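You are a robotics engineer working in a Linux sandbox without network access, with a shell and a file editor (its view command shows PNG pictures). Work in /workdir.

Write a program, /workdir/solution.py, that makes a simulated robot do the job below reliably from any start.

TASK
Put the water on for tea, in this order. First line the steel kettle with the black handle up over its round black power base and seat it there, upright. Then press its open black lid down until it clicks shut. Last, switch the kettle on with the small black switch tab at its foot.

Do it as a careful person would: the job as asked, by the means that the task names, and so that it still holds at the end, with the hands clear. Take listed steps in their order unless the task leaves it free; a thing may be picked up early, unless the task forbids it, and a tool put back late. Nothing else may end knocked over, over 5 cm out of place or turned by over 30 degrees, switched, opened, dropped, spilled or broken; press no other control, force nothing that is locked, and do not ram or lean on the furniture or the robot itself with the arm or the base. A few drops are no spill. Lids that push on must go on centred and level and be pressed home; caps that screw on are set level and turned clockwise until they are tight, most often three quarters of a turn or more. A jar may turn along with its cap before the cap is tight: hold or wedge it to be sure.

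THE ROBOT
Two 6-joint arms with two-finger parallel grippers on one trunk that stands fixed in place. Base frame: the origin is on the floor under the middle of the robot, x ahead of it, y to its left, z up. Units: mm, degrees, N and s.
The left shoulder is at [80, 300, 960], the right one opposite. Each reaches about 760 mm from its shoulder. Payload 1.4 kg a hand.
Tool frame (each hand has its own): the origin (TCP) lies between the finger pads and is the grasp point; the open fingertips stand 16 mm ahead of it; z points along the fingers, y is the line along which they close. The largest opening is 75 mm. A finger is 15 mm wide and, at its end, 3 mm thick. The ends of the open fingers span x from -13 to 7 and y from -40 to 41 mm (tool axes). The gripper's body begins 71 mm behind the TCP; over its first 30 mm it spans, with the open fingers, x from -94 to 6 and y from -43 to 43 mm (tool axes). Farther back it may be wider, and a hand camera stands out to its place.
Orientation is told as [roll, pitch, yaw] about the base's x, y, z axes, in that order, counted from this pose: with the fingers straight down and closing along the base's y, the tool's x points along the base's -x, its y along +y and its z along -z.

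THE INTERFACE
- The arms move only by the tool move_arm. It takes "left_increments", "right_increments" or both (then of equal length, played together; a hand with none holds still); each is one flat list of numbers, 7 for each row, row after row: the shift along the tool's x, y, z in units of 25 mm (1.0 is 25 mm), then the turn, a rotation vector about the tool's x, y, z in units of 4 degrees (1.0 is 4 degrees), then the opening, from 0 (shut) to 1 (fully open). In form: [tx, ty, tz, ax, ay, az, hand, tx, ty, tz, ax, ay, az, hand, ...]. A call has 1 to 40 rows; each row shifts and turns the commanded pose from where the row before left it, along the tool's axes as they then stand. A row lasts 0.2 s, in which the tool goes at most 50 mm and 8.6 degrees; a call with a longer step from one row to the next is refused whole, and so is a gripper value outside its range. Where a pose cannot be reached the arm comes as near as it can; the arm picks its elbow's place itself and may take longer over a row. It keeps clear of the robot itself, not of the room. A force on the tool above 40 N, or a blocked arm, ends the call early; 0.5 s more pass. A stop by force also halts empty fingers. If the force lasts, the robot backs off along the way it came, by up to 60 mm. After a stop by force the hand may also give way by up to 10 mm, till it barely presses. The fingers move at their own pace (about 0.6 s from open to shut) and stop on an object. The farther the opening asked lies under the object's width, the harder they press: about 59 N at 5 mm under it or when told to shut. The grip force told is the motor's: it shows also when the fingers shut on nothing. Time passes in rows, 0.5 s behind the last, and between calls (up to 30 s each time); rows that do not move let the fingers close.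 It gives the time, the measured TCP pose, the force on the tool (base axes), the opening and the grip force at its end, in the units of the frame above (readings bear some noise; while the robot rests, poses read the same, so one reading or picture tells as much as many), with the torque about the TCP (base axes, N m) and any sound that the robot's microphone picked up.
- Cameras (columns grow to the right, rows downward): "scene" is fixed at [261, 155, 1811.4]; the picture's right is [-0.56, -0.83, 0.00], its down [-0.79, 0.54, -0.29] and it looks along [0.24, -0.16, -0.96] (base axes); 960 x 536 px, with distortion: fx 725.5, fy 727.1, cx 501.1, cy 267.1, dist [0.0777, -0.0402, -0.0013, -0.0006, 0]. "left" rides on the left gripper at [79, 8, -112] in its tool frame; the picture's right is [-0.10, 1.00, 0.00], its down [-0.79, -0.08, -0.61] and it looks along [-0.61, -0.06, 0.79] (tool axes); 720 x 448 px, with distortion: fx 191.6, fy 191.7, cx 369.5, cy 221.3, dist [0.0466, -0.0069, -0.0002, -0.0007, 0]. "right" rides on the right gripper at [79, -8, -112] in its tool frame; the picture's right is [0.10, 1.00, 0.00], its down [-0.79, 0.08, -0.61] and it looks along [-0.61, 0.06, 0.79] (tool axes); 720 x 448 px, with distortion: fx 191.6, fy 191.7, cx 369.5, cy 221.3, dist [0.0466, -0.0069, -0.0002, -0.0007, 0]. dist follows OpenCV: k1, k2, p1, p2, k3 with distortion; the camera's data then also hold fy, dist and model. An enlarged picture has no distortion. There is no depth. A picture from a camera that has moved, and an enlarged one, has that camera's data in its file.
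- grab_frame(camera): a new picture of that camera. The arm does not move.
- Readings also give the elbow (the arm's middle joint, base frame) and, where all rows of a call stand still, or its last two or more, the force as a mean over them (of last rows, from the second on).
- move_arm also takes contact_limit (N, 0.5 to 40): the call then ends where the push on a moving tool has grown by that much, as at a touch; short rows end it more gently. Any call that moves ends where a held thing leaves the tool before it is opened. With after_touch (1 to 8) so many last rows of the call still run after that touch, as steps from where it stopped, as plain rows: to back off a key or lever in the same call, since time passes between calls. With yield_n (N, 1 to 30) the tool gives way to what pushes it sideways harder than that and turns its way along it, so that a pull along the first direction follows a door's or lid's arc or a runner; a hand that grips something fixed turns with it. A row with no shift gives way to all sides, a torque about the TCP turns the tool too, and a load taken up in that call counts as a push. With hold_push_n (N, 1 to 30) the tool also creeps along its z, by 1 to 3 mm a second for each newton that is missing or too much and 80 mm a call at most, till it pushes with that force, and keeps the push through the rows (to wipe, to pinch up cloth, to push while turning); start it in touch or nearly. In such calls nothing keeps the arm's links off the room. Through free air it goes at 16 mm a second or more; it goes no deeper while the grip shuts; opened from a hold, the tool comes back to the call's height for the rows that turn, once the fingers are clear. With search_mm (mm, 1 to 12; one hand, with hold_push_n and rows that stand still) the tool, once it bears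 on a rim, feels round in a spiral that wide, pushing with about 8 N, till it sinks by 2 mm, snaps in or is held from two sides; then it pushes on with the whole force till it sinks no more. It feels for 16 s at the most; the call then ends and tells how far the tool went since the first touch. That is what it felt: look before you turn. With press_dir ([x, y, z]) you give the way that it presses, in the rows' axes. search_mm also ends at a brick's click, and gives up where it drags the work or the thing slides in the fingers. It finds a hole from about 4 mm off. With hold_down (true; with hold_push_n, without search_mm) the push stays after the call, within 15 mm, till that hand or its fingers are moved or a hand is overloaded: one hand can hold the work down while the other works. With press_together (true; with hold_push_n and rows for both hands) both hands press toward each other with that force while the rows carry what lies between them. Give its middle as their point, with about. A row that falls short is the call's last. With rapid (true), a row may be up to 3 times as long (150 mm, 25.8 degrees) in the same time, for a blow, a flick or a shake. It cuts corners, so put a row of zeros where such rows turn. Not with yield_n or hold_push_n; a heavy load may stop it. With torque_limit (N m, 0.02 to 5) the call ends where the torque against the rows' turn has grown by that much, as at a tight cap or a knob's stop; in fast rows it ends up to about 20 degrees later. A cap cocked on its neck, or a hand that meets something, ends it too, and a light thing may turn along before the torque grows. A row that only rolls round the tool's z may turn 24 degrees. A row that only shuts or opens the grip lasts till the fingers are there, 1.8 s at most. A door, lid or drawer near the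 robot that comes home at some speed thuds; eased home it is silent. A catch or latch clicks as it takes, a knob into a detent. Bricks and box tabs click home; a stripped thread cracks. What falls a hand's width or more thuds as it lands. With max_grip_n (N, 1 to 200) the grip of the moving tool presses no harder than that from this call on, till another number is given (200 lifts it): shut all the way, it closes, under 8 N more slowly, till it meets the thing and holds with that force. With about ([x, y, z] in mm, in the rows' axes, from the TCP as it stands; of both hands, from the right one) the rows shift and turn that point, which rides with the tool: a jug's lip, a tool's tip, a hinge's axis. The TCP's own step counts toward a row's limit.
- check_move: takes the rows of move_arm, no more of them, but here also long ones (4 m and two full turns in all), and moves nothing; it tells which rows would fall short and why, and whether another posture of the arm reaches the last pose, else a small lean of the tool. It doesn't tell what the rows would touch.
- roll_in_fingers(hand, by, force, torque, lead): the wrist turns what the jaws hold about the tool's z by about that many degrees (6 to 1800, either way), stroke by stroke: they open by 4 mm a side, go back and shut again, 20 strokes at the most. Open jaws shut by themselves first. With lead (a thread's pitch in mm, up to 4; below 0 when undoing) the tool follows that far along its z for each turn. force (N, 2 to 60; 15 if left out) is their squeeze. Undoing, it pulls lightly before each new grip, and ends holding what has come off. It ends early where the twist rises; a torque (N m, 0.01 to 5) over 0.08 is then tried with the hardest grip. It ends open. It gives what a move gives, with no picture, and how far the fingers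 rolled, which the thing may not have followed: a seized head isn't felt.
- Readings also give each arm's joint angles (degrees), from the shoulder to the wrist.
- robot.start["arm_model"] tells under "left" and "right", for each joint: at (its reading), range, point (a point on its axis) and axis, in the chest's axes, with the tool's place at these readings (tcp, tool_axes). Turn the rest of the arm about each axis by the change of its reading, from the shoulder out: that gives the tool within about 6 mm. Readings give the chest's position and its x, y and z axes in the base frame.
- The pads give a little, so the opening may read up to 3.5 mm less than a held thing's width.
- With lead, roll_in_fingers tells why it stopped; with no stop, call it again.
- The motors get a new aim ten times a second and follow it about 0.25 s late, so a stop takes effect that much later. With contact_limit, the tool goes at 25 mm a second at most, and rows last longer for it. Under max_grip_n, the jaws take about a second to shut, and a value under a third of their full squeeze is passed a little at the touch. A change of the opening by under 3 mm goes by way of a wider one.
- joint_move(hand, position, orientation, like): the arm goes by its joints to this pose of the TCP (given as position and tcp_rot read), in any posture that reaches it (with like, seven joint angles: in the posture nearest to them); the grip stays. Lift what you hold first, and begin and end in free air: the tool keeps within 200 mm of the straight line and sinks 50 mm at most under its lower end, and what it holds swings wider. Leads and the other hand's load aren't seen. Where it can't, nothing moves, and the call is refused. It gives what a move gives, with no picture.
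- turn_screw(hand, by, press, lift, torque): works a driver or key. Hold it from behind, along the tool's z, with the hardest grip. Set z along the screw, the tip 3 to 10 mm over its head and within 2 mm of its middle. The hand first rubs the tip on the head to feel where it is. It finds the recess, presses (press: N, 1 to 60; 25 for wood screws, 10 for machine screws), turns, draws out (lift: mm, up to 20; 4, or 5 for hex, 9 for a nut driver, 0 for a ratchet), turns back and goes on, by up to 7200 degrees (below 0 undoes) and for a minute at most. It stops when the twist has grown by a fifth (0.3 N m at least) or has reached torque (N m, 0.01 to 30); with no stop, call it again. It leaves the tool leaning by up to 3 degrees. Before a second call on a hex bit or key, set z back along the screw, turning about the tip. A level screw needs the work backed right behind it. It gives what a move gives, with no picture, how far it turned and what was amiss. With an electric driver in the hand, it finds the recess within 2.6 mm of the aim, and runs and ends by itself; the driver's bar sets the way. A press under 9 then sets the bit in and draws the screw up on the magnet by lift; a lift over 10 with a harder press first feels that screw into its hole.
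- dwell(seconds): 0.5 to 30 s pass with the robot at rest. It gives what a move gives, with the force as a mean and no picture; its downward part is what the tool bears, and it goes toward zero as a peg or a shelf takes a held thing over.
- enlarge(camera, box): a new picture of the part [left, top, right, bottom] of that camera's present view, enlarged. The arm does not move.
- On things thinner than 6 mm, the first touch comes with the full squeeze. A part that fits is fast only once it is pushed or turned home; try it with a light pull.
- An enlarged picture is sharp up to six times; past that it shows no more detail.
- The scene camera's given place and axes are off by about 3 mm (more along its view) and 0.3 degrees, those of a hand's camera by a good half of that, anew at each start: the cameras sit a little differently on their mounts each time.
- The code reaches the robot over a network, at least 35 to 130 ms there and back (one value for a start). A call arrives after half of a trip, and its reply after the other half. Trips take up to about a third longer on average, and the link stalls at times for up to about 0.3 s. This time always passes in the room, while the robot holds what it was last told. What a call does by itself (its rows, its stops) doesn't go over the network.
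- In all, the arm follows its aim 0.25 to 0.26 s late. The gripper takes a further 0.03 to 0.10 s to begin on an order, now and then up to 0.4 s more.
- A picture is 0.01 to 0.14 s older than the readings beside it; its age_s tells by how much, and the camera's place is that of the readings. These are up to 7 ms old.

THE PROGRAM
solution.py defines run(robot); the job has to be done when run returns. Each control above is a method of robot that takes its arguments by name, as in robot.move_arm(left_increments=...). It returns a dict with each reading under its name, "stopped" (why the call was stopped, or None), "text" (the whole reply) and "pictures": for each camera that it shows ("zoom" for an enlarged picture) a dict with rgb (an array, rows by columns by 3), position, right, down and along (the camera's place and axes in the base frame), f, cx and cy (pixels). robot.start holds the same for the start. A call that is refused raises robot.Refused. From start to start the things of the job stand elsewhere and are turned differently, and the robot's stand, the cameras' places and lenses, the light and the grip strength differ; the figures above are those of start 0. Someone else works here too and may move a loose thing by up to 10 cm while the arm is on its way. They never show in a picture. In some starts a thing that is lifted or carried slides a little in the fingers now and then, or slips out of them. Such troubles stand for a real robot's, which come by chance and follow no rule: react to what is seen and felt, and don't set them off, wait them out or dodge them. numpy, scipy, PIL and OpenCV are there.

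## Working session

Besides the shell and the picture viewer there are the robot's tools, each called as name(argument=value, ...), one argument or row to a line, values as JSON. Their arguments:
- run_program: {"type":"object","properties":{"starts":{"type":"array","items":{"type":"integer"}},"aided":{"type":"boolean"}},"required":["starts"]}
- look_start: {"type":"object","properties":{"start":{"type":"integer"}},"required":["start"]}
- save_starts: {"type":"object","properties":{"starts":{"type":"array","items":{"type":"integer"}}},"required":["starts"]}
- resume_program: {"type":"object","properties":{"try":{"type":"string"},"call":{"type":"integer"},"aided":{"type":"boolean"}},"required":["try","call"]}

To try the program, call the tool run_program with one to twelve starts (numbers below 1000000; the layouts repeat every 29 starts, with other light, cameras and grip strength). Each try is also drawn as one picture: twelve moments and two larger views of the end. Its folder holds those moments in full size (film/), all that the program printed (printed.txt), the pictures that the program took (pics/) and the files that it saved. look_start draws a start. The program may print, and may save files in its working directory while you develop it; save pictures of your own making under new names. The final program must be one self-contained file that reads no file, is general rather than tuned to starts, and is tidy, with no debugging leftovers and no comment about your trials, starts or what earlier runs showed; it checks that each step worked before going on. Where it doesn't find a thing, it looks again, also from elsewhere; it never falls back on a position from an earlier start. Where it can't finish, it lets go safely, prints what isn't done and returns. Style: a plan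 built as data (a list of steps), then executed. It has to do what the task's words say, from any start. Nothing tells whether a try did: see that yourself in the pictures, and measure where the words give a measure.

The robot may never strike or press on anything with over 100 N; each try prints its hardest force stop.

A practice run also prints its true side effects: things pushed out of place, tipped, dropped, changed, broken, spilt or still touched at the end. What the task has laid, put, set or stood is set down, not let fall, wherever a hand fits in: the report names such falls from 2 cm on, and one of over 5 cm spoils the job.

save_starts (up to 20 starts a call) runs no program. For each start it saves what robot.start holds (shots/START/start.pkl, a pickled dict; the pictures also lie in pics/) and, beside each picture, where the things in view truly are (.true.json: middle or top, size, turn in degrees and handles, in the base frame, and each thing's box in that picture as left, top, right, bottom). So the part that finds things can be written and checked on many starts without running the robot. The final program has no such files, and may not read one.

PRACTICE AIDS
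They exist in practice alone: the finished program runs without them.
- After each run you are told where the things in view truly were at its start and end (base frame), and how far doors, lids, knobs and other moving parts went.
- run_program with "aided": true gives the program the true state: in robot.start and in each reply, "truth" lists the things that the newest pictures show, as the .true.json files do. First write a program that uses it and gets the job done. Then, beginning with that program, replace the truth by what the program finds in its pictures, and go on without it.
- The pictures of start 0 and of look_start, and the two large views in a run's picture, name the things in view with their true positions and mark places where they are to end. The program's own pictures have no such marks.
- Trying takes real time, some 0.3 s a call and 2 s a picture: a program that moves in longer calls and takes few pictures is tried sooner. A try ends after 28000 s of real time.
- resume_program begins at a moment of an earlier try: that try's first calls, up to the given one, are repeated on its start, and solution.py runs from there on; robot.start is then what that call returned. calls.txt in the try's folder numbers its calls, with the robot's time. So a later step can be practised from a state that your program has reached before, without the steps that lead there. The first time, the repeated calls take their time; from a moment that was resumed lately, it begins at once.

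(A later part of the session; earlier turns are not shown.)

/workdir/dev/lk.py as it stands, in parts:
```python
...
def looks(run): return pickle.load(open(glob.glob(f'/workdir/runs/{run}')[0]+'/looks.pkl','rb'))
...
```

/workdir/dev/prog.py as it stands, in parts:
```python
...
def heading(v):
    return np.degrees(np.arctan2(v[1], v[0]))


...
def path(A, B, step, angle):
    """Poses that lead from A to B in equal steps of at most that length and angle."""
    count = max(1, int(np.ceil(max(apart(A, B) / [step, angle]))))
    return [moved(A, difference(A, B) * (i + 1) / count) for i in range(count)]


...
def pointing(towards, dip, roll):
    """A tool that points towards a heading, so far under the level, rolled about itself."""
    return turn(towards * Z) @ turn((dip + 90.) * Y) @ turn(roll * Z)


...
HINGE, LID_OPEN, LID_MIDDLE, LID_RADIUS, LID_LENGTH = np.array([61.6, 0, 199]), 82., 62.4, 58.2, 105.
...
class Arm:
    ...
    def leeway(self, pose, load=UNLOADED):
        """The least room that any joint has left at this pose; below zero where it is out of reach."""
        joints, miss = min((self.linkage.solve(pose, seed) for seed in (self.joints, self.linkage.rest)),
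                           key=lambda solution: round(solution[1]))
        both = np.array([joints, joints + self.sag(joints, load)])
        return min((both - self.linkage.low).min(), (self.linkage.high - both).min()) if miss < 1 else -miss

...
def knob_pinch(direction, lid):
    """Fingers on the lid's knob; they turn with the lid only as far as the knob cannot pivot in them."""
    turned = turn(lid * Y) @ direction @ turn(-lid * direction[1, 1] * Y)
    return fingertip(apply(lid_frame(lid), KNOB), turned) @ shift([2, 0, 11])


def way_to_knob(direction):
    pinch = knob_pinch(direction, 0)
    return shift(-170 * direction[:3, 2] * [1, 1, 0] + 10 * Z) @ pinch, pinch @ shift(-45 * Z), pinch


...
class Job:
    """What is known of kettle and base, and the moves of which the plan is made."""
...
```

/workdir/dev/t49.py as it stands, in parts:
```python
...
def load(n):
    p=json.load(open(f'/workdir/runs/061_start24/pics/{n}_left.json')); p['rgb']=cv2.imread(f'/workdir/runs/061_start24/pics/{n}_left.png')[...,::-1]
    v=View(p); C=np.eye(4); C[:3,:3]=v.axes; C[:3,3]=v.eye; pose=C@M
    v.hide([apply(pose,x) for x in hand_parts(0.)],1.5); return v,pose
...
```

```bash
cd /workdir; sed -n 790,1247p dev/prog.py
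```

```text
            self.kettle = found.pose
        return view

    def sees_base(self, hand_view, scene_view):
        """Finds the base anew: with the hand's camera once the kettle is over it, or else from above."""
        if self.gap_to_base() < 50 and self.look_under(hand_view):
            return True
        base = self.spot_base(scene_view, self.base[:3, 3] + lattice([110, 110, 0], 110))
        self.base = self.base if base is None else base
        return base is not None

    def standing(self, height):
        """The kettle where it is, but upright and at that height over the counter."""
        return upright([*self.kettle[:2, 3], self.counter + height], heading(self.kettle[:3, 0]))

    def gap_to_base(self):
        return np.linalg.norm(self.kettle[:2, 3] - self.base[:2, 3])

    def stands_free(self):
        return self.gap_to_base() > BASE_RADIUS + BODY_RADII[0] - 3

    # -- moving the empty hand

    def make_room(self):
        """Turns the idle arm out to its side, away from the counter and from the working hand."""
        self.idle_arm.sweep(self.idle_arm.linkage.rest - [28, 0, 0, 0, 0, 0])

    def clearance(self, joints):
        """How far arm and hand stay from the kettle and the counter at these joint angles."""
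        points = np.vstack([(part[:, None] + part).reshape(-1, 3) / 2 for part in self.arm.parts(joints)[1:]])
        if self.kettle is None:
            return points[:, 2].min() - self.counter - HINGE[2] - LID_LENGTH
        local = apply(inverse(self.kettle), points)
        beside, above = np.hypot(local[:, 0], local[:, 1]) - BODY_RADII[0], local[:, 2] - HINGE[2] - KNOB[2]
        return min(np.hypot(np.maximum(beside, 0), np.maximum(above, 0)).min(),
                   cdist(local, np.vstack([HANDLE, TAB[:3, 3]])).min() - 15,
                   cdist(local, [apply(lid_frame(self.lid), LID_MIDDLE * X)]).min() - LID_RADIUS,
                   2 * (points[:, 2].min() - self.counter))

    def swing_over(self, pose, room):
        """Goes over to a pose with the shoulder raised till there is that much room; gives the joints there."""
        start, goal = self.arm.joints, self.arm.linkage.solve(pose, self.arm.joints)[0]
        for lift in range(0, 70, 8):
            rise = np.array([0, -lift, 0, 0, 0, 0])
            if all(self.clearance(start + rise + t * (goal - start)) > room for t in np.linspace(.1, .9, 12)):
                break
        if lift:
            self.arm.sweep(start + rise)
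        self.arm.sweep(goal + rise)
        return goal

    def swing(self, pose, room):
        self.arm.sweep(self.swing_over(pose, room))

    @staticmethod
    def choose(options, leeway, ample=12):
        """The first option that leaves the joints ample room, or else the roomiest."""
        rooms = []
        for option in options:
            rooms.append(leeway(option))
            if rooms[-1] >= ample:
                return option
        if max(rooms) < 0:
            raise Trouble('the kettle is out of reach')
        return options[int(np.argmax(rooms))]

    def close_in(self, target, tolerance, speed):
        """Brings the hand to a pose in the kettle's frame, by sight."""
        self.close_by = True
        for _ in range(5):
            self.arm.go_exactly(self.near @ target, speed)
            self.look_close(turn_doubt=1)
            if (apart(self.arm.pose, self.near @ target) < [tolerance, tolerance]).all():
                return
        if (apart(self.arm.pose, self.near @ target) > [2 * tolerance, 2 * tolerance]).any():
            raise Trouble('the hand does not get to its place')

    def press(self, target, forces):
        """Pushes the fingertips down at a pose in the kettle's frame, ever harder till it clicks or holds."""
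        clicks = self.arm.clicks
        with suppress(Stopped):
            for force in forces:
                self.arm.load = (force * Z, FINGERTIP)
                self.arm.go(self.near @ target, GENTLE if force == 0 else SLOW, touching=True)
                if self.arm.clicks > clicks:
                    break
        self.arm.load = Arm.UNLOADED
        self.arm.go(self.near @ shift(35 * Z) @ target, SLOW)

    def back_off(self):
        if self.close_by:
            self.arm.go(self.arm.pose @ shift(-STAND_OFF * Z), FAST)
        self.close_by = False

    # -- seating the kettle

    def over_base(self, height):
        """The kettle at a height over its base, turned so that handle and tab are easy to reach."""
        yaw = heading(self.base[:3, 3] - self.arm.linkage.points[0]) + HANDLE_FROM_ARM
        return self.base @ upright(height * Z, yaw - heading(self.base[:3, 0]))

    def grasp_leeway(self, grasp, start, end):
        """The room that the joints have while they take the kettle from one pose to another."""
        load, start, end = self.weight(grasp), start @ grasp, end @ grasp
        return min(*(self.arm.leeway(pose @ shift(-STAND_OFF * Z)) + 4 for pose in (start, end)),
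                   *(self.arm.leeway(pose, load) for pose in [start] + path(start, end, 130, 40)))

    def make_handy(self):
        """Where no firm grasp reaches all the way to the base, first turns the kettle on the spot."""
        seat = self.over_base(SEAT_HEIGHT)
        angle = self.choose(TURNS, lambda option: max(
            self.grasp_leeway(grasp, self.kettle @ turn(option * Z), seat) for grasp in CARRYING_GRASPS), 5)
        if angle:
            turned = self.kettle @ turn(angle * Z)
            self.approach(TURNING_GRASPS, turned)
            self.take_handle()
            self.lift_kettle()
            self.put_down(upright(self.free_place[:3, 3], heading(turned[:3, 0])))
            self.survey()

    def approach(self, grasps, goal):
        """Picks a grasp that reaches the goal, and comes down behind the handle if that has stayed put."""
        planned_for = self.kettle
        self.grasp = self.choose(grasps, lambda option: self.grasp_leeway(option, planned_for, goal))
        joints = self.swing_over(self.kettle @ self.grasp @ shift(-STAND_OFF * Z), 100)
        self.survey()
        if (apart(planned_for, self.kettle) > [12, 6]).any():
            raise Trouble('the kettle has been moved')
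        self.arm.sweep(joints)

    def approach_handle(self):
        self.approach(CARRYING_GRASPS, self.over_base(SEAT_HEIGHT))

    def take_handle(self):
        self.arm.set_opening(GRASP_OPENING)
        self.near = self.kettle
        self.look_close(35)
        for distance, tolerance, speed in ((55, 5, FAST), (20, 3.5, SLOW), (0, 2.2, GENTLE)):
            self.close_in(self.grasp @ shift(-distance * Z), tolerance, speed)
        self.arm.set_opening(0.)
        if not 1.6 * HANDLE_RADIUS < self.arm.gap < 3 * HANDLE_RADIUS:
            raise Trouble('the fingers have not got the handle')
        self.look_close()
        seen = self.spot_kettle(self.scene_view(), 1)
        self.kettle, self.grip = self.kettle if seen is None else seen, inverse(self.near) @ self.arm.pose
        if self.stands_free():
            self.kettle = self.free_place = self.standing(0.)
        self.read_level = self.arm.pose[2, 3] - (self.kettle @ self.grip)[2, 3]

    @staticmethod
    def weight(grip, share=1.):
        return -share * KETTLE_WEIGHT * Z, apply(inverse(grip), KETTLE_MIDDLE)

    def bear(self, share):
        self.arm.load = self.weight(self.grip, share)

    def shift_kettle(self, goal, touching=False):
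        """One short move of the held kettle, with its pose kept up by the arm's readings."""
        if self.arm.gap < HANDLE_RADIUS:
            raise Trouble('the kettle has slipped out of the fingers')
        before, hand = self.arm.pose, self.kettle @ self.grip
        try:
            self.arm.go(moved(before, difference(hand, goal @ self.grip)), touching=touching)
        finally:
            self.kettle = moved(hand, difference(before, self.arm.pose)) @ inverse(self.grip)

    def watch(self):
        """Finds the held kettle in the fingers and in the room; gives both cameras' views."""
        self.near = self.arm.pose @ inverse(self.grip)
        hand_view = self.look_close()
        grip = inverse(self.near) @ self.arm.pose
        self.kettle, self.grip = self.kettle @ self.grip @ inverse(grip), grip
        scene_view = self.look_over()
        # A picture from above tells height poorly; a loaded hand is never much higher than it reads.
        excess = (self.kettle @ self.grip)[2, 3] - (self.arm.pose[2, 3] - self.read_level) - 4
        if excess > 0:
            sight = self.kettle[:3, 3] - scene_view.eye
            self.kettle = shift(excess * sight / -sight[2]) @ self.kettle
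        return hand_view, scene_view

    def lift_kettle(self):
        place = self.kettle
        for share, height in ((.4, 0), (.8, 0), (1., 22)):
            self.bear(share)
            self.shift_kettle(shift(height * Z) @ place, touching=True)

    def carry_kettle(self):
        """Carries the kettle over and brings it down in stages, as long as it is seen to be lined up."""
        tries_when_low = misses = 0
        for _ in range(60):
            views = self.watch()
            if (apart(self.grip, self.grasp) > [18, 13]).any():
                raise Trouble('the kettle has slid in the fingers')
            if self.lid_fell_early():
                raise Trouble('the lid has fallen shut')
            sees_base = self.sees_base(*views)
            gap, seat = self.gap_to_base(), inverse(self.over_base(SEAT_HEIGHT)) @ self.kettle
            misses = misses + 1 if gap < 25 and not sees_base else 0
            if misses > 4:
                raise Trouble('the base is not under the kettle')
            low = seat[2, 3] < 14
            tries_when_low += low
            if sees_base and low and gap < 2 + .4 * tries_when_low and tilt(seat) < 2.5:
                return
            if gap < 8 and misses < 2:
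                self.shift_kettle(self.over_base(SEAT_HEIGHT + 9 if sees_base else CARRY_HEIGHT))
                continue
            clear = gap < 16 or righted(self.kettle)[2, 3] > self.counter + BASE_HEIGHT + 5
            step = path(self.kettle, self.over_base(CARRY_HEIGHT), 36, 12)[0] if clear else self.kettle
            if gap > 36 or not clear:
                step = upright([*step[:2, 3], self.counter + CARRY_HEIGHT], heading(step[:3, 0]))
            self.shift_kettle(step)
        raise Trouble('the kettle does not get over its base')

    def lower_kettle(self):
        self.set_down(self.over_base(SEAT_HEIGHT))

    def hand_over(self, pose):
        """Lets what is under the kettle take its weight, bit by bit."""
        (force, point), bias = self.arm.load, self.arm.bias
        for share in (.7, .35, 0.):
            self.arm.load, self.arm.bias = (share * force, point), share * bias
            self.shift_kettle(shift(-2 * Z) @ pose, touching=True)

    def set_down(self, place):
        for pose in path(self.kettle, shift(-3 * Z) @ place, 8, 4):
            self.shift_kettle(pose, touching=pose[2, 3] < place[2, 3] + 5)
        self.hand_over(place)
        self.release()

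    def stand_up(self):
        """Lands a tilted kettle on its edge and tips it upright, in a grip light enough for it to pivot."""
        landed = shift((self.counter - righted(self.kettle)[2, 3]) * Z) @ self.kettle
        self.shift_kettle(landed, touching=True)
        self.hand_over(landed)
        self.arm.set_opening(0., squeeze=12)
        self.arm.load = (-.45 * KETTLE_WEIGHT * Z, np.zeros(3))
        self.look_over()
        place, edge = righted(self.kettle), shift(lowest_edge(self.kettle))
        hand, start = self.kettle @ self.grip, self.arm.pose
        for pose in path(self.kettle @ edge, place @ edge, 8, 4):
            travel = shift((pose @ inverse(edge) @ self.grip)[:3, 3] - hand[:3, 3])
            self.arm.go(travel @ start, touching=True)
        self.kettle, self.grip = place, inverse(place) @ travel @ hand
        self.hand_over(place)
        self.release()

    def follow(self):
        """Keeps track of the held kettle, from above alone if the hand's camera has lost it."""
        try:
            self.watch()
        except Trouble:
            hand = self.kettle @ self.grip
            self.look_over()
            self.grip = inverse(self.kettle) @ hand
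        self.bear(1.)

    def put_down(self, place):
        """Takes the kettle to a place on the counter and leaves it standing there.

        One that has swung far in the fingers goes as it hangs. If it does not get to the place,
        it comes down where it is.
        """
        firm = True
        for _ in range(20):
            self.follow()
            firm &= apart(self.grip, self.grasp)[1] < 13 and self.arm.leeway(place @ self.grip, self.arm.load) > 0
            now = self.kettle if firm else righted(self.kettle)
            goal = place if firm else shift(place[:3, 3] - now[:3, 3]) @ now
            if np.linalg.norm(goal[:2, 3] - now[:2, 3]) < (10 if firm else 20) and apart(now, goal)[1] < 5:
                break
            height = 14 + BASE_HEIGHT * (np.linalg.norm(now[:2, 3] - self.base[:2, 3]) < 2 * BASE_RADIUS)
            lacking = self.counter + height - righted(self.kettle)[2, 3]
            step = shift(lacking * Z) @ now if lacking > 10 else path(now, shift(height * Z) @ goal, 36, 12)[0]
            self.shift_kettle(step @ inverse(now) @ self.kettle)
        if firm:
            self.set_down(self.standing(0.))
        else:
            self.stand_up()
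        self.leave_handle()

    def release(self):
        self.arm.relax()
        self.arm.set_opening(GRASP_OPENING)
        self.near, self.grip = self.arm.pose @ inverse(self.grip), None

    def leave_handle(self):
        self.look_close()
        for distance, speed in ((35, SLOW), (STAND_OFF, FAST)):
            self.arm.go(self.near @ self.grasp @ shift(-distance * Z), speed)
        self.close_by = False

    def is_seated(self):
        """A kettle that stands level and near the middle of the base is down in its recess."""
        if self.near is None or self.gap_to_base() > 25:
            return False
        views = self.look_close(20), self.look_over()
        if tilt(self.kettle) > 1.6:
            return False
        self.kettle = self.standing(SEAT_HEIGHT)
        return self.sees_base(*views) and self.gap_to_base() < 7.5

    # -- lid and switch

    def lid_fell_early(self):
        """A jolt can make the lid fall shut before its turn; a click tells of that, or a picture."""
        if self.arm.clicks:
            self.arm.clicks, self.lid = 0, 0.
        return self.lid == 0 and len(self.lid_lifts) > 0

    def keep_lid_open(self):
        while self.lid_fell_early() and self.stands_free():
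            self.lift_lid(self.lid_lifts.pop(0))
            self.survey()

    def lift_lid(self, angle):
        """Takes the lid up by its knob. Close to that, the camera sees too little of the kettle to tell its turn."""
        self.near = self.kettle
        fingers = self.choose(KNOB_FINGERS, lambda option: min(
            self.arm.leeway(self.near @ pose) for pose in (*way_to_knob(option), knob_pinch(option, LID_OPEN))), 8)
        overview, close, pinch = way_to_knob(fingers)
        self.arm.set_opening(KNOB_OPENING)
        self.swing(self.near @ overview, 40)
        self.look_close(35)
        self.arm.go_exactly(self.near @ close, FAST)
        self.close_by = True
        self.look_close(turn_doubt=.3)
        self.arm.go_exactly(self.near @ pinch, SLOW)
        self.arm.set_opening(0., squeeze=7)
        for lid in np.linspace(0, angle, 7)[1:]:
            self.arm.go(self.near @ knob_pinch(fingers, lid), SLOW, touching=True)
        self.lid = LID_OPEN
        self.arm.set_opening(KNOB_OPENING)
        self.back_off()

    def shut_lid(self):
        knob = apply(lid_frame(0.), KNOB)
        behind = apply(lid_frame(LID_OPEN), KNOB) + 40 * X
        fingers = self.choose(LID_FINGERS, lambda option: min(
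            self.arm.leeway(self.near @ fingertip(place, option)) for place in (behind, knob - 20 * X)))
        self.arm.set_opening(0.)
        self.swing(self.near @ fingertip(behind + 40 * X + 15 * Z, fingers), 25)
        self.look_close(30)
        self.close_in(fingertip(behind, fingers), 4, SLOW)
        clicks = self.arm.clicks
        for lid in (55, 35, 18):
            self.arm.go(self.near @ fingertip(apply(lid_frame(lid), KNOB) - 6 * X + 6 * Z, fingers), SLOW)
        self.press(fingertip(knob - 8 * X - 4 * Z, fingers), (0, 3) if self.arm.clicks > clicks else (0, 3, 6, 9))
        self.arm.go(self.near @ fingertip(behind + 20 * Z, fingers), FAST)
        self.close_by = False

    def lid_is_shut(self):
        self.look_close(30)
        return self.lid == 0

    def find_tab(self):
        """From the tab's side the handle tells nothing of how the kettle is turned, so several turns are tried."""
        poses = [self.near @ turn(angle * Z) for angle in range(-12, 13, 3)]
        found = self.find_kettle(self.hand_view(), poses, lattice([5, 5, 5], 5), 4, np.repeat([20, 2], 3), len(poses))
        if not found.shows(24, .7):
            raise Trouble('the hand does not see the switch')
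        self.near = found.pose

    def press_tab(self):
        fingers = self.choose(TAB_FINGERS, lambda option: self.arm.leeway(self.near @ TAB @ fingertip(-12 * Z, option)))
        self.swing(self.near @ TAB @ fingertip([55, 0, 95], fingers), 30)
        self.look_close(35)
        self.close_in(TAB @ fingertip([10, 0, 35], fingers), 5, FAST)
        self.find_tab()
        self.close_in(TAB @ fingertip([3, 0, 12], fingers), 3, SLOW)
        self.press(TAB @ fingertip([3, 0, -11], fingers), (0, 2, 4, 7))

    def lamp_is_lit(self):
        """The tab has a blue lamp that shines while the kettle heats."""
        view = self.look_close()
        patch = view.pixels(apply(self.near @ TAB, lattice([12, 12, 0], 1) - [5, 0, 6]))
        red, _, blue = view.sample(view.rgb, patch[None])[0].T
        return np.sum((blue > red + 25) & (blue > 1.6 * red)) > 12

    def clear_away(self):
        self.back_off()
        self.arm.drive(self.arm.joints + [0, -15, 0, 0, 0, 0])

    def hand_is_clear(self):
        return self.clearance(self.arm.joints) > 40

    # -- after trouble

    def refuge(self):
        """Where the kettle would stand if lowered as it hangs, but kept off the base and near the way it came."""
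        self.follow()
        below = righted(self.kettle)
        way = upright(self.free_place[:3, 3], heading(self.base[:3, 3] - self.free_place[:3, 3]))
        room = apart(self.free_place, self.base)[0] - BASE_RADIUS - BODY_RADII[0] - 30
        spot = np.clip(apply(inverse(way), below[:3, 3]), [0, -35, 0], [max(room, 0), 35, 0])
        return upright(apply(way, spot), heading(below[:3, 0]))

    def let_go(self):
        """Sets down what the hand still holds, and takes the hand away from the kettle."""
        for _ in range(2):
            if self.grip is not None and self.arm.gap > HANDLE_RADIUS:
                with suppress(Trouble):
                    self.put_down(self.refuge())
        if self.grip is not None:
            self.release()
        self.arm.relax()
        if self.arm.gap > HANDLE_RADIUS:
            self.arm.set_opening(GRASP_OPENING)
        self.back_off()

    def recover(self):
        self.let_go()
        self.survey()
        self.near = self.kettle


# ---------------------------------------------------------------------------- the plan

Step = namedtuple('Step', 'aim moves check attempts')

PLAN = [
    Step('seat the kettle on its base',
         [Job.make_room, Job.survey, Job.gauge_counter, Job.make_handy, Job.keep_lid_open, Job.approach_handle,
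          Job.take_handle, Job.lift_kettle, Job.carry_kettle, Job.lower_kettle, Job.leave_handle],
         Job.is_seated, 10),
    Step('press the lid shut', [Job.shut_lid], Job.lid_is_shut, 4),
    Step('switch the kettle on', [Job.press_tab], Job.lamp_is_lit, 5),
    Step('take the hand clear', [Job.clear_away], Job.hand_is_clear, 2),
]


def carry_out(job, step):
    """Makes the step's moves, anew if need be, till its check shows that it is done."""
    setbacks = Trouble, job.robot.Refused
    for _ in range(step.attempts):
        try:
            for move in step.moves:
                move(job)
        except setbacks as setback:
            print(f'While trying to {step.aim}: {setback}.')
            with suppress(*setbacks):
                job.recover()
        if job.grip is not None:
            return False
        with suppress(*setbacks):
            if step.check(job):
                return True
            job.back_off()
    return False


def run(robot):
    job = Job(robot)
    for number, step in enumerate(PLAN):
        if not carry_out(job, step):
            print('Not done: ' + '; '.join(left.aim for left in PLAN[number:]) + '.')
            return
    print('The kettle is on its base, shut and switched on.')
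```

```bash
cd /workdir; ls; ls dev | head -100; cat dev/t46.py; cat dev/exp3.py; cat dev/debug.py
```

```text
dev
pics
runs
shots
solution.py
start0
view
__pycache__
an1.py
an2.py
an3.py
b1.py
ba.py
cal.pkl
cb.py
clear.py
debug.py
ed.py
exp1.py
exp2.py
exp3.py
exp4.py
exp5.py
final_v1.py
fr.py
geo.py
h44.pkl
hand.py
hz.py
kinds.txt
lg.py
lg.sh
lib.py
lk.py
lx.sh
mk.sh
model.json
montage.py
mp.py
p1.py
p2.py
prog.py
prog_v1.py
prog_v2.py
prog_v3.py
prog_v4.py
prog_v5.py
prog_v6.py
prog_v7.py
prog_v8.py
reach.py
reach2.py
reach3.py
side.py
sm.py
t1.py
t10.py
t11.py
t12.py
t2.py
t20.py
t21.py
t22.py
t23.py
t24.py
t25.py
t3.py
t30.py
t31.py
t32.py
t33.py
t34.py
t35.py
t36.py
t37.py
t38.py
t39.py
t4.py
t40.py
t41.py
t42.py
t43.py
t44.py
t45.py
t46.py
t47.py
t48.py
t49.py
t5.py
t50.py
t51.py
t6.py
t7.py
t8.py
t9.py
tab.py
tabviews.pkl
vision.py
import sys,pickle,types,json,numpy as np
sys.path.insert(0,'/workdir/dev')
from prog import *
from multiprocessing import Pool
np.set_printoptions(precision=0,suppress=True,linewidth=200)
st=pickle.load(open('/workdir/shots/119/start.pkl','rb'))
def one(seed):
    g=np.random.default_rng(seed)
    while True:
        k=np.array([g.uniform(490,630),g.uniform(-140,120),760]); a=g.uniform(32,74); d=g.uniform(200,300); b=k+d*ring(a)
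        if 600<b[0]<775 and 30<b[1]<300: break
    yaw=g.uniform(118,238)
    j=Job(types.SimpleNamespace(start=st)); j.kettle=upright(k,yaw); j.base=upright(b)
    seat=j.over_base(SEAT_HEIGHT); best={}
    def lee(o):
        best[o]=max(j.grasp_leeway(gr,j.kettle@turn(o*Z),seat) for gr in CARRYING_GRASPS); return best[o]
    try: ang=j.choose(TURNS,lee,5)
    except Trouble: return k[:2],round(yaw),b[:2],'NO TURN',max(best.values())
    t=99
    if ang: t=max(j.grasp_leeway(gr,j.kettle,j.kettle@turn(ang*Z)) for gr in TURNING_GRASPS)
    knob=apply(lid_frame(0.),KNOB); arc0=apply(lid_frame(LID_OPEN),KNOB)+40*X
    l=max(min(j.arm.leeway(seat@fingertip(p,o)) for p in (arc0,knob-20*X)) for o in LID_FINGERS)
    tb=max(j.arm.leeway(seat@TAB@fingertip(-12*Z,o)) for o in TAB_FINGERS)
    return k[:2],round(yaw),b[:2],ang,round(min(best[ang],t,l,tb),1),np.round([best[ang],t,l,tb])
with Pool(2) as p:
    n=0;turned=0
    for o in p.imap(one,range(200)):
        n+=1; turned+=o[3]!=0
        if o[4]<4: print(*o,flush=True)
print(n,turned)

# experiment: loosen the grip once during the carry, to practise the recovery
_X=dict(n=0,weak=False,at=None)
_sk=Job.shift_kettle
def _k(j,goal,touching=False):
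    if _X['at'] is None:
        g=np.random.default_rng(int(abs(j.robot.start['left_position'][0]*1000+j.robot.start['right_position'][1]*770)))
        _X['at']=g.integers(4,12); _X['F']=float(g.choice([1,3,5.7])); _log('will loosen at',_X['at'],_X['F'])
    if _X['weak']:
        _X['weak']=False; j.arm.send_rows([np.zeros(6)],max_grip_n=200); _log('grip back',j.arm.gap)
    if sys._getframe(1).f_code.co_name in ('carry_kettle','set_down'):
        _X['n']+=1
        if _X['n']==_X['at']:
            _X['weak']=True
            with suppress(Stopped): j.arm.send_rows([np.zeros(6)],max_grip_n=_X['F'])
            _log('LOOSENED',j.arm.gap,_state(j))
    return _sk(j,goal,touching)
Job.shift_kettle=_k


# ======== development hooks
import pickle, sys, time, copy
sys.path.insert(0,'/workdir/dev')
import lib as _lib
np.set_printoptions(precision=1,suppress=True,linewidth=200)
_LOG=open('log.txt','w'); _S=dict(r=None,T={},views=[],calls=0)
def _log(*a): print(f"[{_S['r']['time_s']:.0f}s]" if _S['r'] else '',*a,file=_LOG,flush=True)
_read=Arm.read
def _r(self,reply):
    _S['r']=reply
    if reply.get('truth'): _S['T'].update(_lib.truth(reply['truth']))
    e=_lib.extra(reply)
    if e and reply is not self.robot.start and any('heard' in l or 'stop' in l for l in e): _log('  reply',e)
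    return _read(self,reply)
Arm.read=_r
_fk=Job.find_kettle
def _f(j,*a):
    lid=j.lid; f=_fk(j,*a); _S.setdefault('fits',[]).append(f"K{f.count}/{f.share:.2f}"+('' if lid==j.lid else f' LID={j.lid:.0f}')); return f
Job.find_kettle=_f
_search=View.search
def _s(self,outline,*a):
    f=_search(self,outline,*a)
    if outline is base_outline: _S.setdefault('fits',[]).append(f"B{f.count}/{f.share:.2f}")
    return f
View.search=_s
_fit=View.fit
def _ft(self,outline,*a):
    f=_fit(self,outline,*a)
    if outline is base_outline and len(a)==4: _S.setdefault('fits',[]).append(f"b{f.count}/{f.share:.2f}")
    return f
View.fit=_ft
_init=View.__init__
def _i(self,p):
    self.pic=p; _init(self,p)
View.__init__=_i
def _state(j):
    s=' '.join(_S.pop('fits',[])); T=_S['T']
    if 'kettle' in T and j.kettle is not None:
        K=_lib.kettle_pose6(T); b=np.array(T['kettle base']['centre'])
        s+=f" | true h {K[2,3]-760:.0f} tilt {tilt(K):.1f} off {K[:2,3]-b[:2]} lid {T['kettle lid']['now']:.0f}"
    if j.kettle is not None and j.base is not None:
        s+=f" | est h {j.kettle[2,3]-j.base[2,3]:.0f} tilt {tilt(j.kettle):.1f}/{tilt(j.base):.1f} off {j.kettle[:2,3]-j.base[:2,3]}"
    if j.near is not None:
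        H=inverse(j.near)@j.arm.pose; s+=f" | hand {H[:3,3]}"
        if j.grip is not None: s+=f" slid {difference(j.grasp,j.grip)[3:]} gap {j.arm.gap} F {_S['r'][j.arm.hand+'_gripper_force']} bias {j.arm.bias}"
    return s
def _wrap(name):
    if not hasattr(Job,name): return None
    f=getattr(Job,name)
    def w(j,*a,**k):
        try: r=f(j,*a,**k)
        except Trouble as t: _log(name,'TROUBLE',t,_state(j)); raise
        caller=sys._getframe(1).f_code.co_name
        if (name,caller) in (('watch','carry_kettle'),('sees_base','is_seated')): return r
        _log({'sees_base':'watch'}.get(name,name),r if isinstance(r,(bool,np.bool_)) else '',_state(j), *(('grasp',[i for i,g in enumerate(TURNING_GRASPS) if g is j.grasp],'q',j.arm.joints.round()) if name=='approach' else ())); return r
    setattr(Job,name,w); return w
_W={n:_wrap(n) for n in ('survey','approach','close_in','take_handle','lift_kettle','watch','sees_base','carry_kettle','put_down','set_down','leave_handle','is_seated','shut_lid','lid_is_shut','press','press_tab','lamp_is_lit','let_go','lift_lid')}
PLAN=[Step(s.aim,[_W.get(m.__name__,m) for m in s.moves],_W.get(s.check.__name__,s.check),s.attempts) for s in PLAN]

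class _Proxy:
    def __init__(s,r): s._r=r
    def __getattr__(s,n):
        a=getattr(s._r,n)
        if n not in ('grab_frame','enlarge'): return a
        def f(**k):
            r=a(**k)
            if 'heard' in r['text']: _log('  picture reply',r['text'])
            if r.get('truth'): _S['T'].update(_lib.truth(r['truth']))
            return r
        return f
_run=run
def run(robot):
    t=time.time(); c=time.process_time()
    try: _run(_Proxy(robot))
    finally:
        _log('real',round(time.time()-t),'cpu',round(time.process_time()-c))
        for r in _LK: r['pic']=dict(r['pic'],rgb=cv2.imencode('.jpg',np.asarray(r['pic']['rgb'],np.uint8),[1,98])[1]); r['free']=cv2.imencode('.png',r['free'])[1]
        pickle.dump(_LK,open('looks.pkl','wb'))
_JL=open('joints.txt','w')
def _jw(name):
    f=getattr(Arm,name)
    def w(a,command,x):
        if name=='send_line' and sys._getframe(1).f_code.co_name=='send_joints': _log('REFUSED',a.joints,a.load[0])
        before=a.joints.copy(); aim=a.linkage.solve(command,a.joints)[0]
        try: f(a,command,x)
        finally: print(name[5],_S['r']['time_s'],round(a.load[0][2],1),*np.r_[before,aim,a.joints,a.sag(a.joints,a.load),a.bias].round(3),file=_JL,flush=True)
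    setattr(Arm,name,w)
_jw('send_line'); _jw('send_joints')

_LK=[]
def _vw(name):
    f=getattr(Job,name)
    def w(j,*a):
        v=f(j,*a)
        _LK.append(dict(kind=name,by=sys._getframe(1).f_code.co_name,t=_S['r']['time_s'],pic=v.pic,free=v.free.copy(),T=dict(_S['T']),pose=j.arm.pose,gap=j.arm.gap,
            state={k:x for k,x in vars(j).items() if k not in ('robot','arm','idle_arm')}))
        return v
    setattr(Job,name,w)
_vw('hand_view'); _vw('scene_view')
```

```bash
cd /workdir; ls -d */062* 2>/dev/null | head -20; cat dev/lg.py; cat dev/sm.py
```

```text
runs/062_start146
runs/062_start151
runs/062_start24
runs/062_start26
import sys,glob,re
# lg.py run [from to] : compact log
t0=float(sys.argv[2]) if len(sys.argv)>2 else 0; t1=float(sys.argv[3]) if len(sys.argv)>3 else 1e9
for f in sorted(glob.glob(f'/workdir/runs/{sys.argv[1]}*/log.txt')):
    if re.search(r'start\d+$',sys.argv[1]) and not f.split('/')[-2]==sys.argv[1]: continue
    print('==',f.split('/')[-2])
    for l in open(f):
        m=re.match(r'\[(\d+)s\]',l)
        if m and not t0<=int(m.group(1))<=t1: continue
        l=re.sub(r' +',' ',l.strip()).replace('[ ','[').replace(' ]',']')
        l=re.sub(r' bias .*','',l); l=l.replace(' lid 82','').replace(' tilt ',' t').replace('true h ','T h').replace('est h ','E h').replace(' off ',' ').replace('/0.','/.')
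        if l.split()[1]=='watch':
            l=re.sub(r' \| hand .*? slid',' s',l).replace('watch ','w').replace('True','+').replace('False','-')
            l=re.sub(r' gap 2[4-6]\.\d','',l)
        elif l.split()[1] in('close_in','look_at_lid','lid_is_shut','press','press_tab','shut_lid','lamp_is_lit','leave_handle'): l=re.sub(r'\| E .*?\| hand','| hand',l)
        print(l)
import sys,glob,re,numpy as np
# sm.py run : one line for each start
for f in sorted(glob.glob(f'/workdir/runs/{sys.argv[1]}*/log.txt')):
    L=open(f).read().split('\n'); K=[(int(a),float(b)) for l in L for a,b in re.findall(r'K(\d+)/(\S+)',l)]
    W=[l for l in L if ' watch ' in l]; H=[float(m.group(1)) for l in W for m in [re.search(r'true h (\S+)',l) or re.search(r'est h (\S+)',l)] if m]
    seat=[re.sub(r' +',' ',re.sub(r'.*is_seated (\w+).*?\| (true h \S+ tilt \S+ off \[.*?\])?.*(est h .*?\]).*',r'\1 \2 \3',l)) for l in L if 'is_seated' in l]
    g=[re.search(r'grasp (\S+)',l).group(1) for l in L if 'grasp [' in l]
    sl=[np.array(m.group(1).split(),float) for l in W for m in [re.search(r'slid \[(.*?)\]',l)] if m]
    print(f.split('/')[-2],'grasp',*g,'watches',len(W),'maxh',max(H or [0]),'slid',np.abs(sl).max() if sl else '-','minK',min(k for k,_ in K),min(s for _,s in K),'clicks',sum('click' in l for l in L),'stops',sum('stopped' in l and 'reply' in l for l in L),'refused',sum('REFUSED' in l for l in L),'trouble',sum('TROUBLE' in l for l in L),'|',' ; '.join(seat),L[-2])
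```

```bash
cd /workdir; python3 dev/lg.py 062_start26 | cut -c1-230; ls runs/062_start26 runs/062_start26/film
```

```text
== 062_start26
[1s] survey K88/.95 B70/.78 | T h-0 t0.1 [-117.8 -220.1] | E h0 t0.5/.0 [-119.2 -218.4]
[1s] survey K91/.94 K86/.92 b75/.83 | T h-0 t0.1 [-117.8 -220.1] | E h11 t0.5/.0 [-119.7 -222.3]
[19s] survey K83/.90 K87/.94 b74/.82 | T h-0 t0.1 [-117.8 -220.1] | E h15 t0.6/.0 [-119.9 -222.6]
[24s] approach | T h-0 t0.1 [-117.8 -220.1] | E h15 t0.6/.0 [-119.9 -222.6] grasp [0] q [11. 65. 46. 28. 14. 34.]
[30s] close_in K112/.96 K96/.91 K99/.88 | T h-0 t0.1 [-117.8 -220.1] | hand [136.7 -37.3 190.1]
[45s] close_in K84/.77 K84/.77 K84/.77 K78/.74 K78/.74 K78/.74 K79/.74 K79/.74 K79/.74 | T h-0 t0.1 [-117.8 -220.1] | hand [111.8 -12.8 182.4]
[53s] close_in K76/.74 K76/.74 K74/.78 | T h-0 t0.1 [-117.8 -220.1] | hand [96.8 -1.3 180.8]
[58s] take_handle K77/.73 K77/.73 K77/.73 K61/.90 K62/.91 | T h-0 t0.1 [-118.3 -220.3] | E h0 t0.0/.0 [-118.8 -221.8] | hand [94.8 -3.1 178.8] slid [-1.3 1.1 -0.4] gap 25.4 F 52.5
[67s] lift_kettle | T h11 t1.2 [-111.6 -221.] | E h21 t2.4/.0 [-108.2 -224.] | hand [91.3 -5.7 196.1] slid [-1.3 1.1 -0.4] gap 25.4 F 52.0
[67s] w+ K82/.77 K82/.77 K82/.77 K105/.97 b49/.65 | T h11 t1.3 [-111.7 -221.2] | E h11 t1.4/.0 [-111.5 -220.5] s [-1.4 1.6 -0.6] F 52.0
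[72s] w+ K79/.77 K79/.77 K79/.77 K102/.88 b38/.54 | T h57 t3.7 [-96.8 -227.7] | E h55 t4.0/.0 [-96.8 -226.3] s [-1.5 1.7 -0.4] F 52.1
[77s] w+ K85/.86 K108/1.00 b39/.57 | T h17 t2.2 [-79.2 -189.3] | E h16 t1.8/.0 [-79. -189.] s [-1.1 0.7 -0.3] F 51.7
[78s] w+ K90/.88 K105/.95 b40/.56 | T h35 t0.5 [-79.4 -192.] | E h30 t0.2/.0 [-80.1 -192.1] s [-1.3 1.5 -0.2] F 51.8
[80s] carry_kettle TROUBLE the kettle has slid in the fingers K34/.39 K66/.94 LID=0 K49/.50 K97/.89 | T h58 t21.1 [-120.5 -148.4] lid -0 | E h56 t20.4/.0 [-120.4 -147.4] | hand [101.8 -0.5 170.4] slid [2.2 31.2 0.9] gap 43.0 F 5.5
[80s] wK34/.49 K74/.89 K98/.88 | T h57 t21.1 [-120.3 -147.6] lid -0 | E h55 t20.5/.0 [-121. -147.2] s [-7.2 29.4 1.5] gap 43.0 F 5.5
[80s] wK75/.89 K94/.88 | T h57 t21.2 [-120.5 -147.5] lid -0 | E h55 t20.4/.0 [-120.9 -146.9] s [-7.2 29.5 1.5] gap 43.0 F 5.5
[102s] leave_handle K88/.99 K73/.95 | T h-0 t0.3 [-102.9 -150.7] lid -0 | hand [165. -64.3 197.5]
[102s] put_down | T h-0 t0.3 [-102.9 -150.7] lid -0 | E h5 t0.7/.0 [-100. -152.1] | hand [165. -64.3 197.5]
[105s] let_go | T h-0 t0.3 [-102.9 -150.7] lid -0 | E h5 t0.7/.0 [-100. -152.1] | hand [165.4 -63.8 196.7]
[105s] survey K101/.95 b65/.72 | T h-0 t0.3 [-102.9 -150.7] lid -0 | E h-4 t0.5/.0 [-103.5 -152.] | hand [165.4 -63.8 196.7]
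[105s] is_seated False | T h-0 t0.3 [-102.9 -150.7] lid -0 | E h-4 t0.5/.0 [-103.5 -152.] | hand [173.9 -48. 209.5]
[106s] survey K100/.94 b69/.77 | T h-0 t0.3 [-102.9 -150.7] lid -0 | E h-4 t0.5/.0 [-103.6 -152.2] | hand [173.9 -48. 209.5]
[106s] lift_lid TROUBLE the kettle is out of reach | T h-0 t0.3 [-102.9 -150.7] lid -0 | E h-4 t0.5/.0 [-103.6 -152.2] | hand [173.9 -48. 209.5]
[111s] let_go | T h-0 t0.3 [-102.9 -150.7] lid -0 | E h-4 t0.5/.0 [-103.6 -152.2] | hand [174.1 -47.2 209.5]
[111s] survey K101/.95 b66/.73 | T h-0 t0.3 [-102.9 -150.7] lid -0 | E h-4 t0.5/.0 [-103.5 -152.1] | hand [174.1 -47.2 209.5]
[111s] is_seated False | T h-0 t0.3 [-102.9 -150.7] lid -0 | E h-4 t0.5/.0 [-103.5 -152.1] | hand [174.1 -47.2 209.5]
[112s] survey K100/.94 b70/.78 | T h-0 t0.3 [-102.9 -150.7] lid -0 | E h-4 t0.5/.0 [-103.6 -152.2] | hand [174.1 -47.2 209.5]
[112s] lift_lid TROUBLE the kettle is out of reach | T h-0 t0.3 [-102.9 -150.7] lid -0 | E h-4 t0.5/.0 [-103.6 -152.2] | hand [174.1 -47.2 209.4]
[116s] let_go | T h-0 t0.3 [-102.9 -150.7] lid -0 | E h-4 t0.5/.0 [-103.6 -152.2] | hand [174.1 -46.4 209.4]
[116s] survey K100/.94 b68/.76 | T h-0 t0.3 [-102.9 -150.7] lid -0 | E h-4 t0.5/.0 [-103.6 -152.1] | hand [174.1 -46.4 209.4]
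[116s] is_seated False | T h-0 t0.3 [-102.9 -150.7] lid -0 | E h-4 t0.5/.0 [-103.6 -152.1] | hand [174.1 -46.4 209.5]
[118s] survey K100/.94 b73/.81 | T h-0 t0.3 [-102.9 -150.7] lid -0 | E h-4 t0.5/.0 [-103.7 -152.2] | hand [174.1 -46.4 209.5]
[118s] lift_lid TROUBLE the kettle is out of reach | T h-0 t0.3 [-102.9 -150.7] lid -0 | E h-4 t0.5/.0 [-103.7 -152.2] | hand [174.1 -46.4 209.5]
[122s] let_go | T h-0 t0.3 [-102.9 -150.7] lid -0 | E h-4 t0.5/.0 [-103.7 -152.2] | hand [174. -46. 209.4]
[122s] survey K101/.95 b67/.74 | T h-0 t0.3 [-102.9 -150.7] lid -0 | E h-4 t0.5/.0 [-103.5 -152.] | hand [174. -46. 209.4]
[122s] is_seated False | T h-0 t0.3 [-102.9 -150.7] lid -0 | E h-4 t0.5/.0 [-103.5 -152.] | hand [174. -46. 209.3]
[123s] survey K101/.95 b68/.76 | T h-0 t0.3 [-102.9 -150.7] lid -0 | E h-4 t0.5/.0 [-103.6 -152.1] | hand [174. -46. 209.3]
[123s] lift_lid TROUBLE the kettle is out of reach | T h-0 t0.3 [-102.9 -150.7] lid -0 | E h-4 t0.5/.0 [-103.6 -152.1] | hand [174. -46. 209.4]
[128s] let_go | T h-0 t0.3 [-102.9 -150.7] lid -0 | E h-4 t0.5/.0 [-103.6 -152.1] | hand [174. -45.8 209.4]
[128s] survey K100/.94 b66/.73 | T h-0 t0.3 [-102.9 -150.7] lid -0 | E h-4 t0.5/.0 [-103.5 -152.] | hand [174. -45.8 209.4]
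[128s] is_seated False | T h-0 t0.3 [-102.9 -150.7] lid -0 | E h-4 t0.5/.0 [-103.5 -152.] | hand [174. -45.8 209.3]
[129s] survey K100/.94 b72/.80 | T h-0 t0.3 [-102.9 -150.7] lid -0 | E h-4 t0.5/.0 [-103.6 -152.2] | hand [174. -45.8 209.3]
[131s] survey K101/.95 b68/.76 | T h-0 t0.3 [-102.9 -150.7] lid -0 | E h-4 t0.5/.0 [-103.5 -152.1] | hand [179.8 -60.2 319.4]
[133s] approach | T h-0 t0.3 [-102.9 -150.7] lid -0 | E h-4 t0.5/.0 [-103.5 -152.1] | hand [164.5 -63.8 191.8] grasp [0] q [11. 35. 110. -36. 35. 64.]
[138s] close_in K87/.96 K80/.96 K86/.96 | T h-0 t0.3 [-102.9 -150.7] lid -0 | hand [135.1 -36.6 188.2]
[144s] close_in K80/.92 K79/.92 | T h-0 t0.3 [-102.9 -150.7] lid -0 | hand [111.1 -12.1 181.9]
[149s] close_in K74/.88 K76/.89 | T h-0 t0.3 [-102.9 -150.7] lid -0 | hand [97.9 -1.1 179.8]
[151s] take_handle K80/.92 K73/.94 | T h0 t0.2 [-102.4 -150.5] lid -0 | E h0 t0.0/.0 [-104.2 -151.9] | hand [95.8 -2.6 178.4] slid [-1. 1.4 -0.5] gap 25.6 F 52.2
[154s] lift_kettle | T h10 t0.6 [-103.4 -151.5] lid -0 | E h21 t1.6/.0 [-96.4 -151.1] | hand [92.2 -3.9 197.1] slid [-1. 1.4 -0.5] gap 25.6 F 51.8
[154s] w+ K80/.93 K91/.98 b51/.57 | T h12 t0.8 [-103.7 -150.7] lid -0 | E h12 t0.1/.0 [-104.1 -150.3] s [-1.3 2.1 -0.7] F 51.8
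[156s] w+ K79/.94 K81/.90 b58/.72 | T h48 t2.1 [-89.1 -152.4] lid -0 | E h49 t2.6/.0 [-89.7 -151.4] s [-1.4 2.4 -0.7] F 51.6
[157s] w+ K80/.95 K90/.98 b48/.77 | T h38 t1.1 [-65.9 -119.4] lid -0 | E h37 t1.6/.0 [-66.1 -118.5] s [-1.5 2.6 -0.8] F 52.1
[159s] w+ K79/.93 K93/.99 b44/.80 | T h33 t1.3 [-49.7 -85.1] lid -0 | E h30 t1.3/.0 [-49.4 -84.2] s [-1.5 2.6 -0.9] F 52.2
[160s] w+ K80/.94 K96/.97 b42/.81 | T h36 t1.3 [-35.1 -56.5] lid -0 | E h32 t0.9/.0 [-34.9 -55.5] s [-1.6 2.9 -1.] F 52.4
[162s] w+ K79/.91 K106/.99 B26/.87 | T h44 t0.7 [-16.8 -31.4] lid -0 | E h41 t0.6/.4 [-17.4 -30.] s [-1.5 2.7 -0.9] F 51.9
[163s] w+ K78/.89 K99/.96 B39/.95 | T h38 t2.3 [-1.2 -4.8] lid -0 | E h39 t1.8/.4 [-1.6 -5.] s [-0.1 3.6 3.5] F 51.9
[165s] w+ K78/.87 K98/.98 B42/.95 | T h18 t1.4 [-2.6 -0.9] lid -0 | E h21 t1.0/.8 [-3.1 -1.5] s [-0. 3.9 3.5] F 52.1
[166s] w+ K77/.88 K95/.98 B41/.95 | T h23 t0.8 [0.1 -1.3] lid -0 | E h22 t0.9/.5 [-1.9 -0.8] s [-0.2 3.7 3.6] F 51.8
[166s] carry_kettle | T h23 t0.8 [0.1 -1.3] lid -0 | E h22 t0.9/.5 [-1.9 -0.8] | hand [95.4 -1.9 177.1] slid [-0.2 3.7 3.6] gap 25.8 F 51.8
[174s] set_down | T h16 t0.2 [1.7 -2.] lid -0 | E h7 t0.4/.5 [-3. -1.] | hand [95.4 -1.9 177.1]
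[177s] leave_handle K82/.94 | T h16 t0.2 [1.7 -2.] lid -0 | hand [162.8 -66.2 196.]
[177s] is_seated True K86/.97 K114/.96 B44/.98 | T h16 t0.2 [1.7 -2.] lid -0 | E h16 t0.0/.5 [2.4 -0.4] | hand [167.5 -68.2 192.8]
[185s] close_in K125/.97 K119/.95 | T h16 t0.2 [1.7 -2.] lid -0 | hand [128.9 -5.3 289.4]
[197s] reply ['stopped in row 3 (left hand): the arm was blocked (hand on something outside); the commanded pose is now the measured one']
[198s] press | T h16 t0.2 [1.2 -0.8] lid -0 | hand [-8.5 -9.6 246.1]
[199s] shut_lid | T h16 t0.2 [1.2 -0.8] lid -0 | hand [127.5 -6.7 301.9]
[199s] lid_is_shut True K128/.97 | T h16 t0.2 [1.2 -0.8] lid -0 | hand [124.2 -8. 308.4]
[210s] close_in K98/.95 K81/.95 K79/.94 | T h16 t0.2 [1.2 -0.8] lid -0 | hand [67.1 -112.8 73.8]
[216s] close_in K78/.93 K77/.92 | T h16 t0.2 [1.2 -0.8] lid -0 | hand [62.4 -107.5 51.]
[218s] reply ['heard: click']
[219s] press | T h16 t0.2 [1.2 -0.8] lid -0 | hand [62.9 -107. 58.6]
[219s] press_tab | T h16 t0.2 [1.2 -0.8] lid -0 | hand [62.9 -107. 58.6]
[219s] lamp_is_lit True K77/.92 | T h16 t0.2 [1.2 -0.8] lid -0 | hand [60.2 -109.2 57.5]
[222s] real 378 cpu 76
runs/062_start26:
calls.txt
film
film.png
joints.txt
log.txt
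looks.pkl
pics
printed.txt
solution.py

runs/062_start26/film:
00_0s.png
01_19s.png
02_38s.png
03_62s.png
04_81s.png
05_103s.png
06_111s.png
07_122s.png
08_129s.png
09_151s.png
10_180s.png
11_222s.png
```

```bash
cd /workdir; cat > dev/t52.py <<'E'
import sys,pickle,types,json,numpy as np
sys.path.insert(0,'/workdir/dev')
from prog import *
from multiprocessing import Pool
np.set_printoptions(precision=0,suppress=True,linewidth=200)
st=pickle.load(open('/workdir/shots/119/start.pkl','rb'))
LK=pickle.load(open('/workdir/runs/062_start26/looks.pkl','rb'))
K=[r for r in LK if 104<r['t']<107][0]['state']['kettle']
print(K[:3,3],heading(K[:3,0]))
j=Job(types.SimpleNamespace(start=st))
for dip in (48,40,32,24,16):
    print(dip,{t:[round(j.arm.leeway(K@p)) for p in (*way_to_knob(pointing(t,dip,0.)),knob_pinch(pointing(t,dip,0.),LID_OPEN))] for t in (90,105,120,135,150,180,205,220,235,250,270)})
E
python3 dev/t52.py
```

```text
[642. -68. 766.] 152.80470857648868
48 {90: [-171, -165, -157, 27], 105: [-130, -141, -134, 43], 120: [-87, -112, -110, 59], 135: [-45, -87, -91, 62], 150: [-14, -69, -78, 40], 180: [35, -59, -69, -28], 205: [-22, -75, -82, 39], 220: [-54, -96, -97, 73], 235: [-102, -122, -118, 63], 250: [-146, -152, -144, 49], 270: [-191, -185, -170, 24]}
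40 {90: [-168, -163, -136, 26], 105: [-126, -129, -123, 43], 120: [-71, -93, -93, 52], 135: [-20, -63, -71, 69], 150: [45, -42, -54, 62], 180: [60, -28, -43, 20], 205: [34, -48, -59, 61], 220: [-38, -72, -78, 79], 235: [-90, -101, -103, 57], 250: [-145, -125, -126, 44], 270: [-199, -159, -149, 18]}
32 {90: [-173, -163, -150, 23], 105: [-121, -115, -110, 39], 120: [-57, -74, -77, 44], 135: [26, -40, -50, 63], 150: [57, -15, -31, 69], 180: [78, 28, -18, 54], 205: [50, -21, -36, 75], 220: [-18, -47, -57, 70], 235: [-75, -87, -80, 48], 250: [-143, -131, -122, 38], 270: [-207, -180, -169, 9]}
24 {90: [-177, -152, -139, 14], 105: [-113, -100, -96, 35], 120: [-43, -55, -60, 36], 135: [35, -17, -31, 51], 150: [52, 41, -7, 73], 180: [73, 57, 33, 71], 205: [44, 30, -14, 79], 220: [23, -29, -36, 58], 235: [-67, -69, -71, 39], 250: [-117, -116, -109, 31], 270: [-216, -181, -171, -38]}
16 {90: [-177, -133, -121, -263], 105: [-99, -83, -80, 30], 120: [-27, -36, -43, 28], 135: [29, 32, -12, 40], 150: [48, 56, 41, 59], 180: [62, 73, 54, 80], 205: [40, 49, 32, 64], 220: [23, -7, -21, 46], 235: [-52, -51, -55, 30], 250: [-123, -97, -91, 22], 270: [-218, -180, -160, -97]}
```

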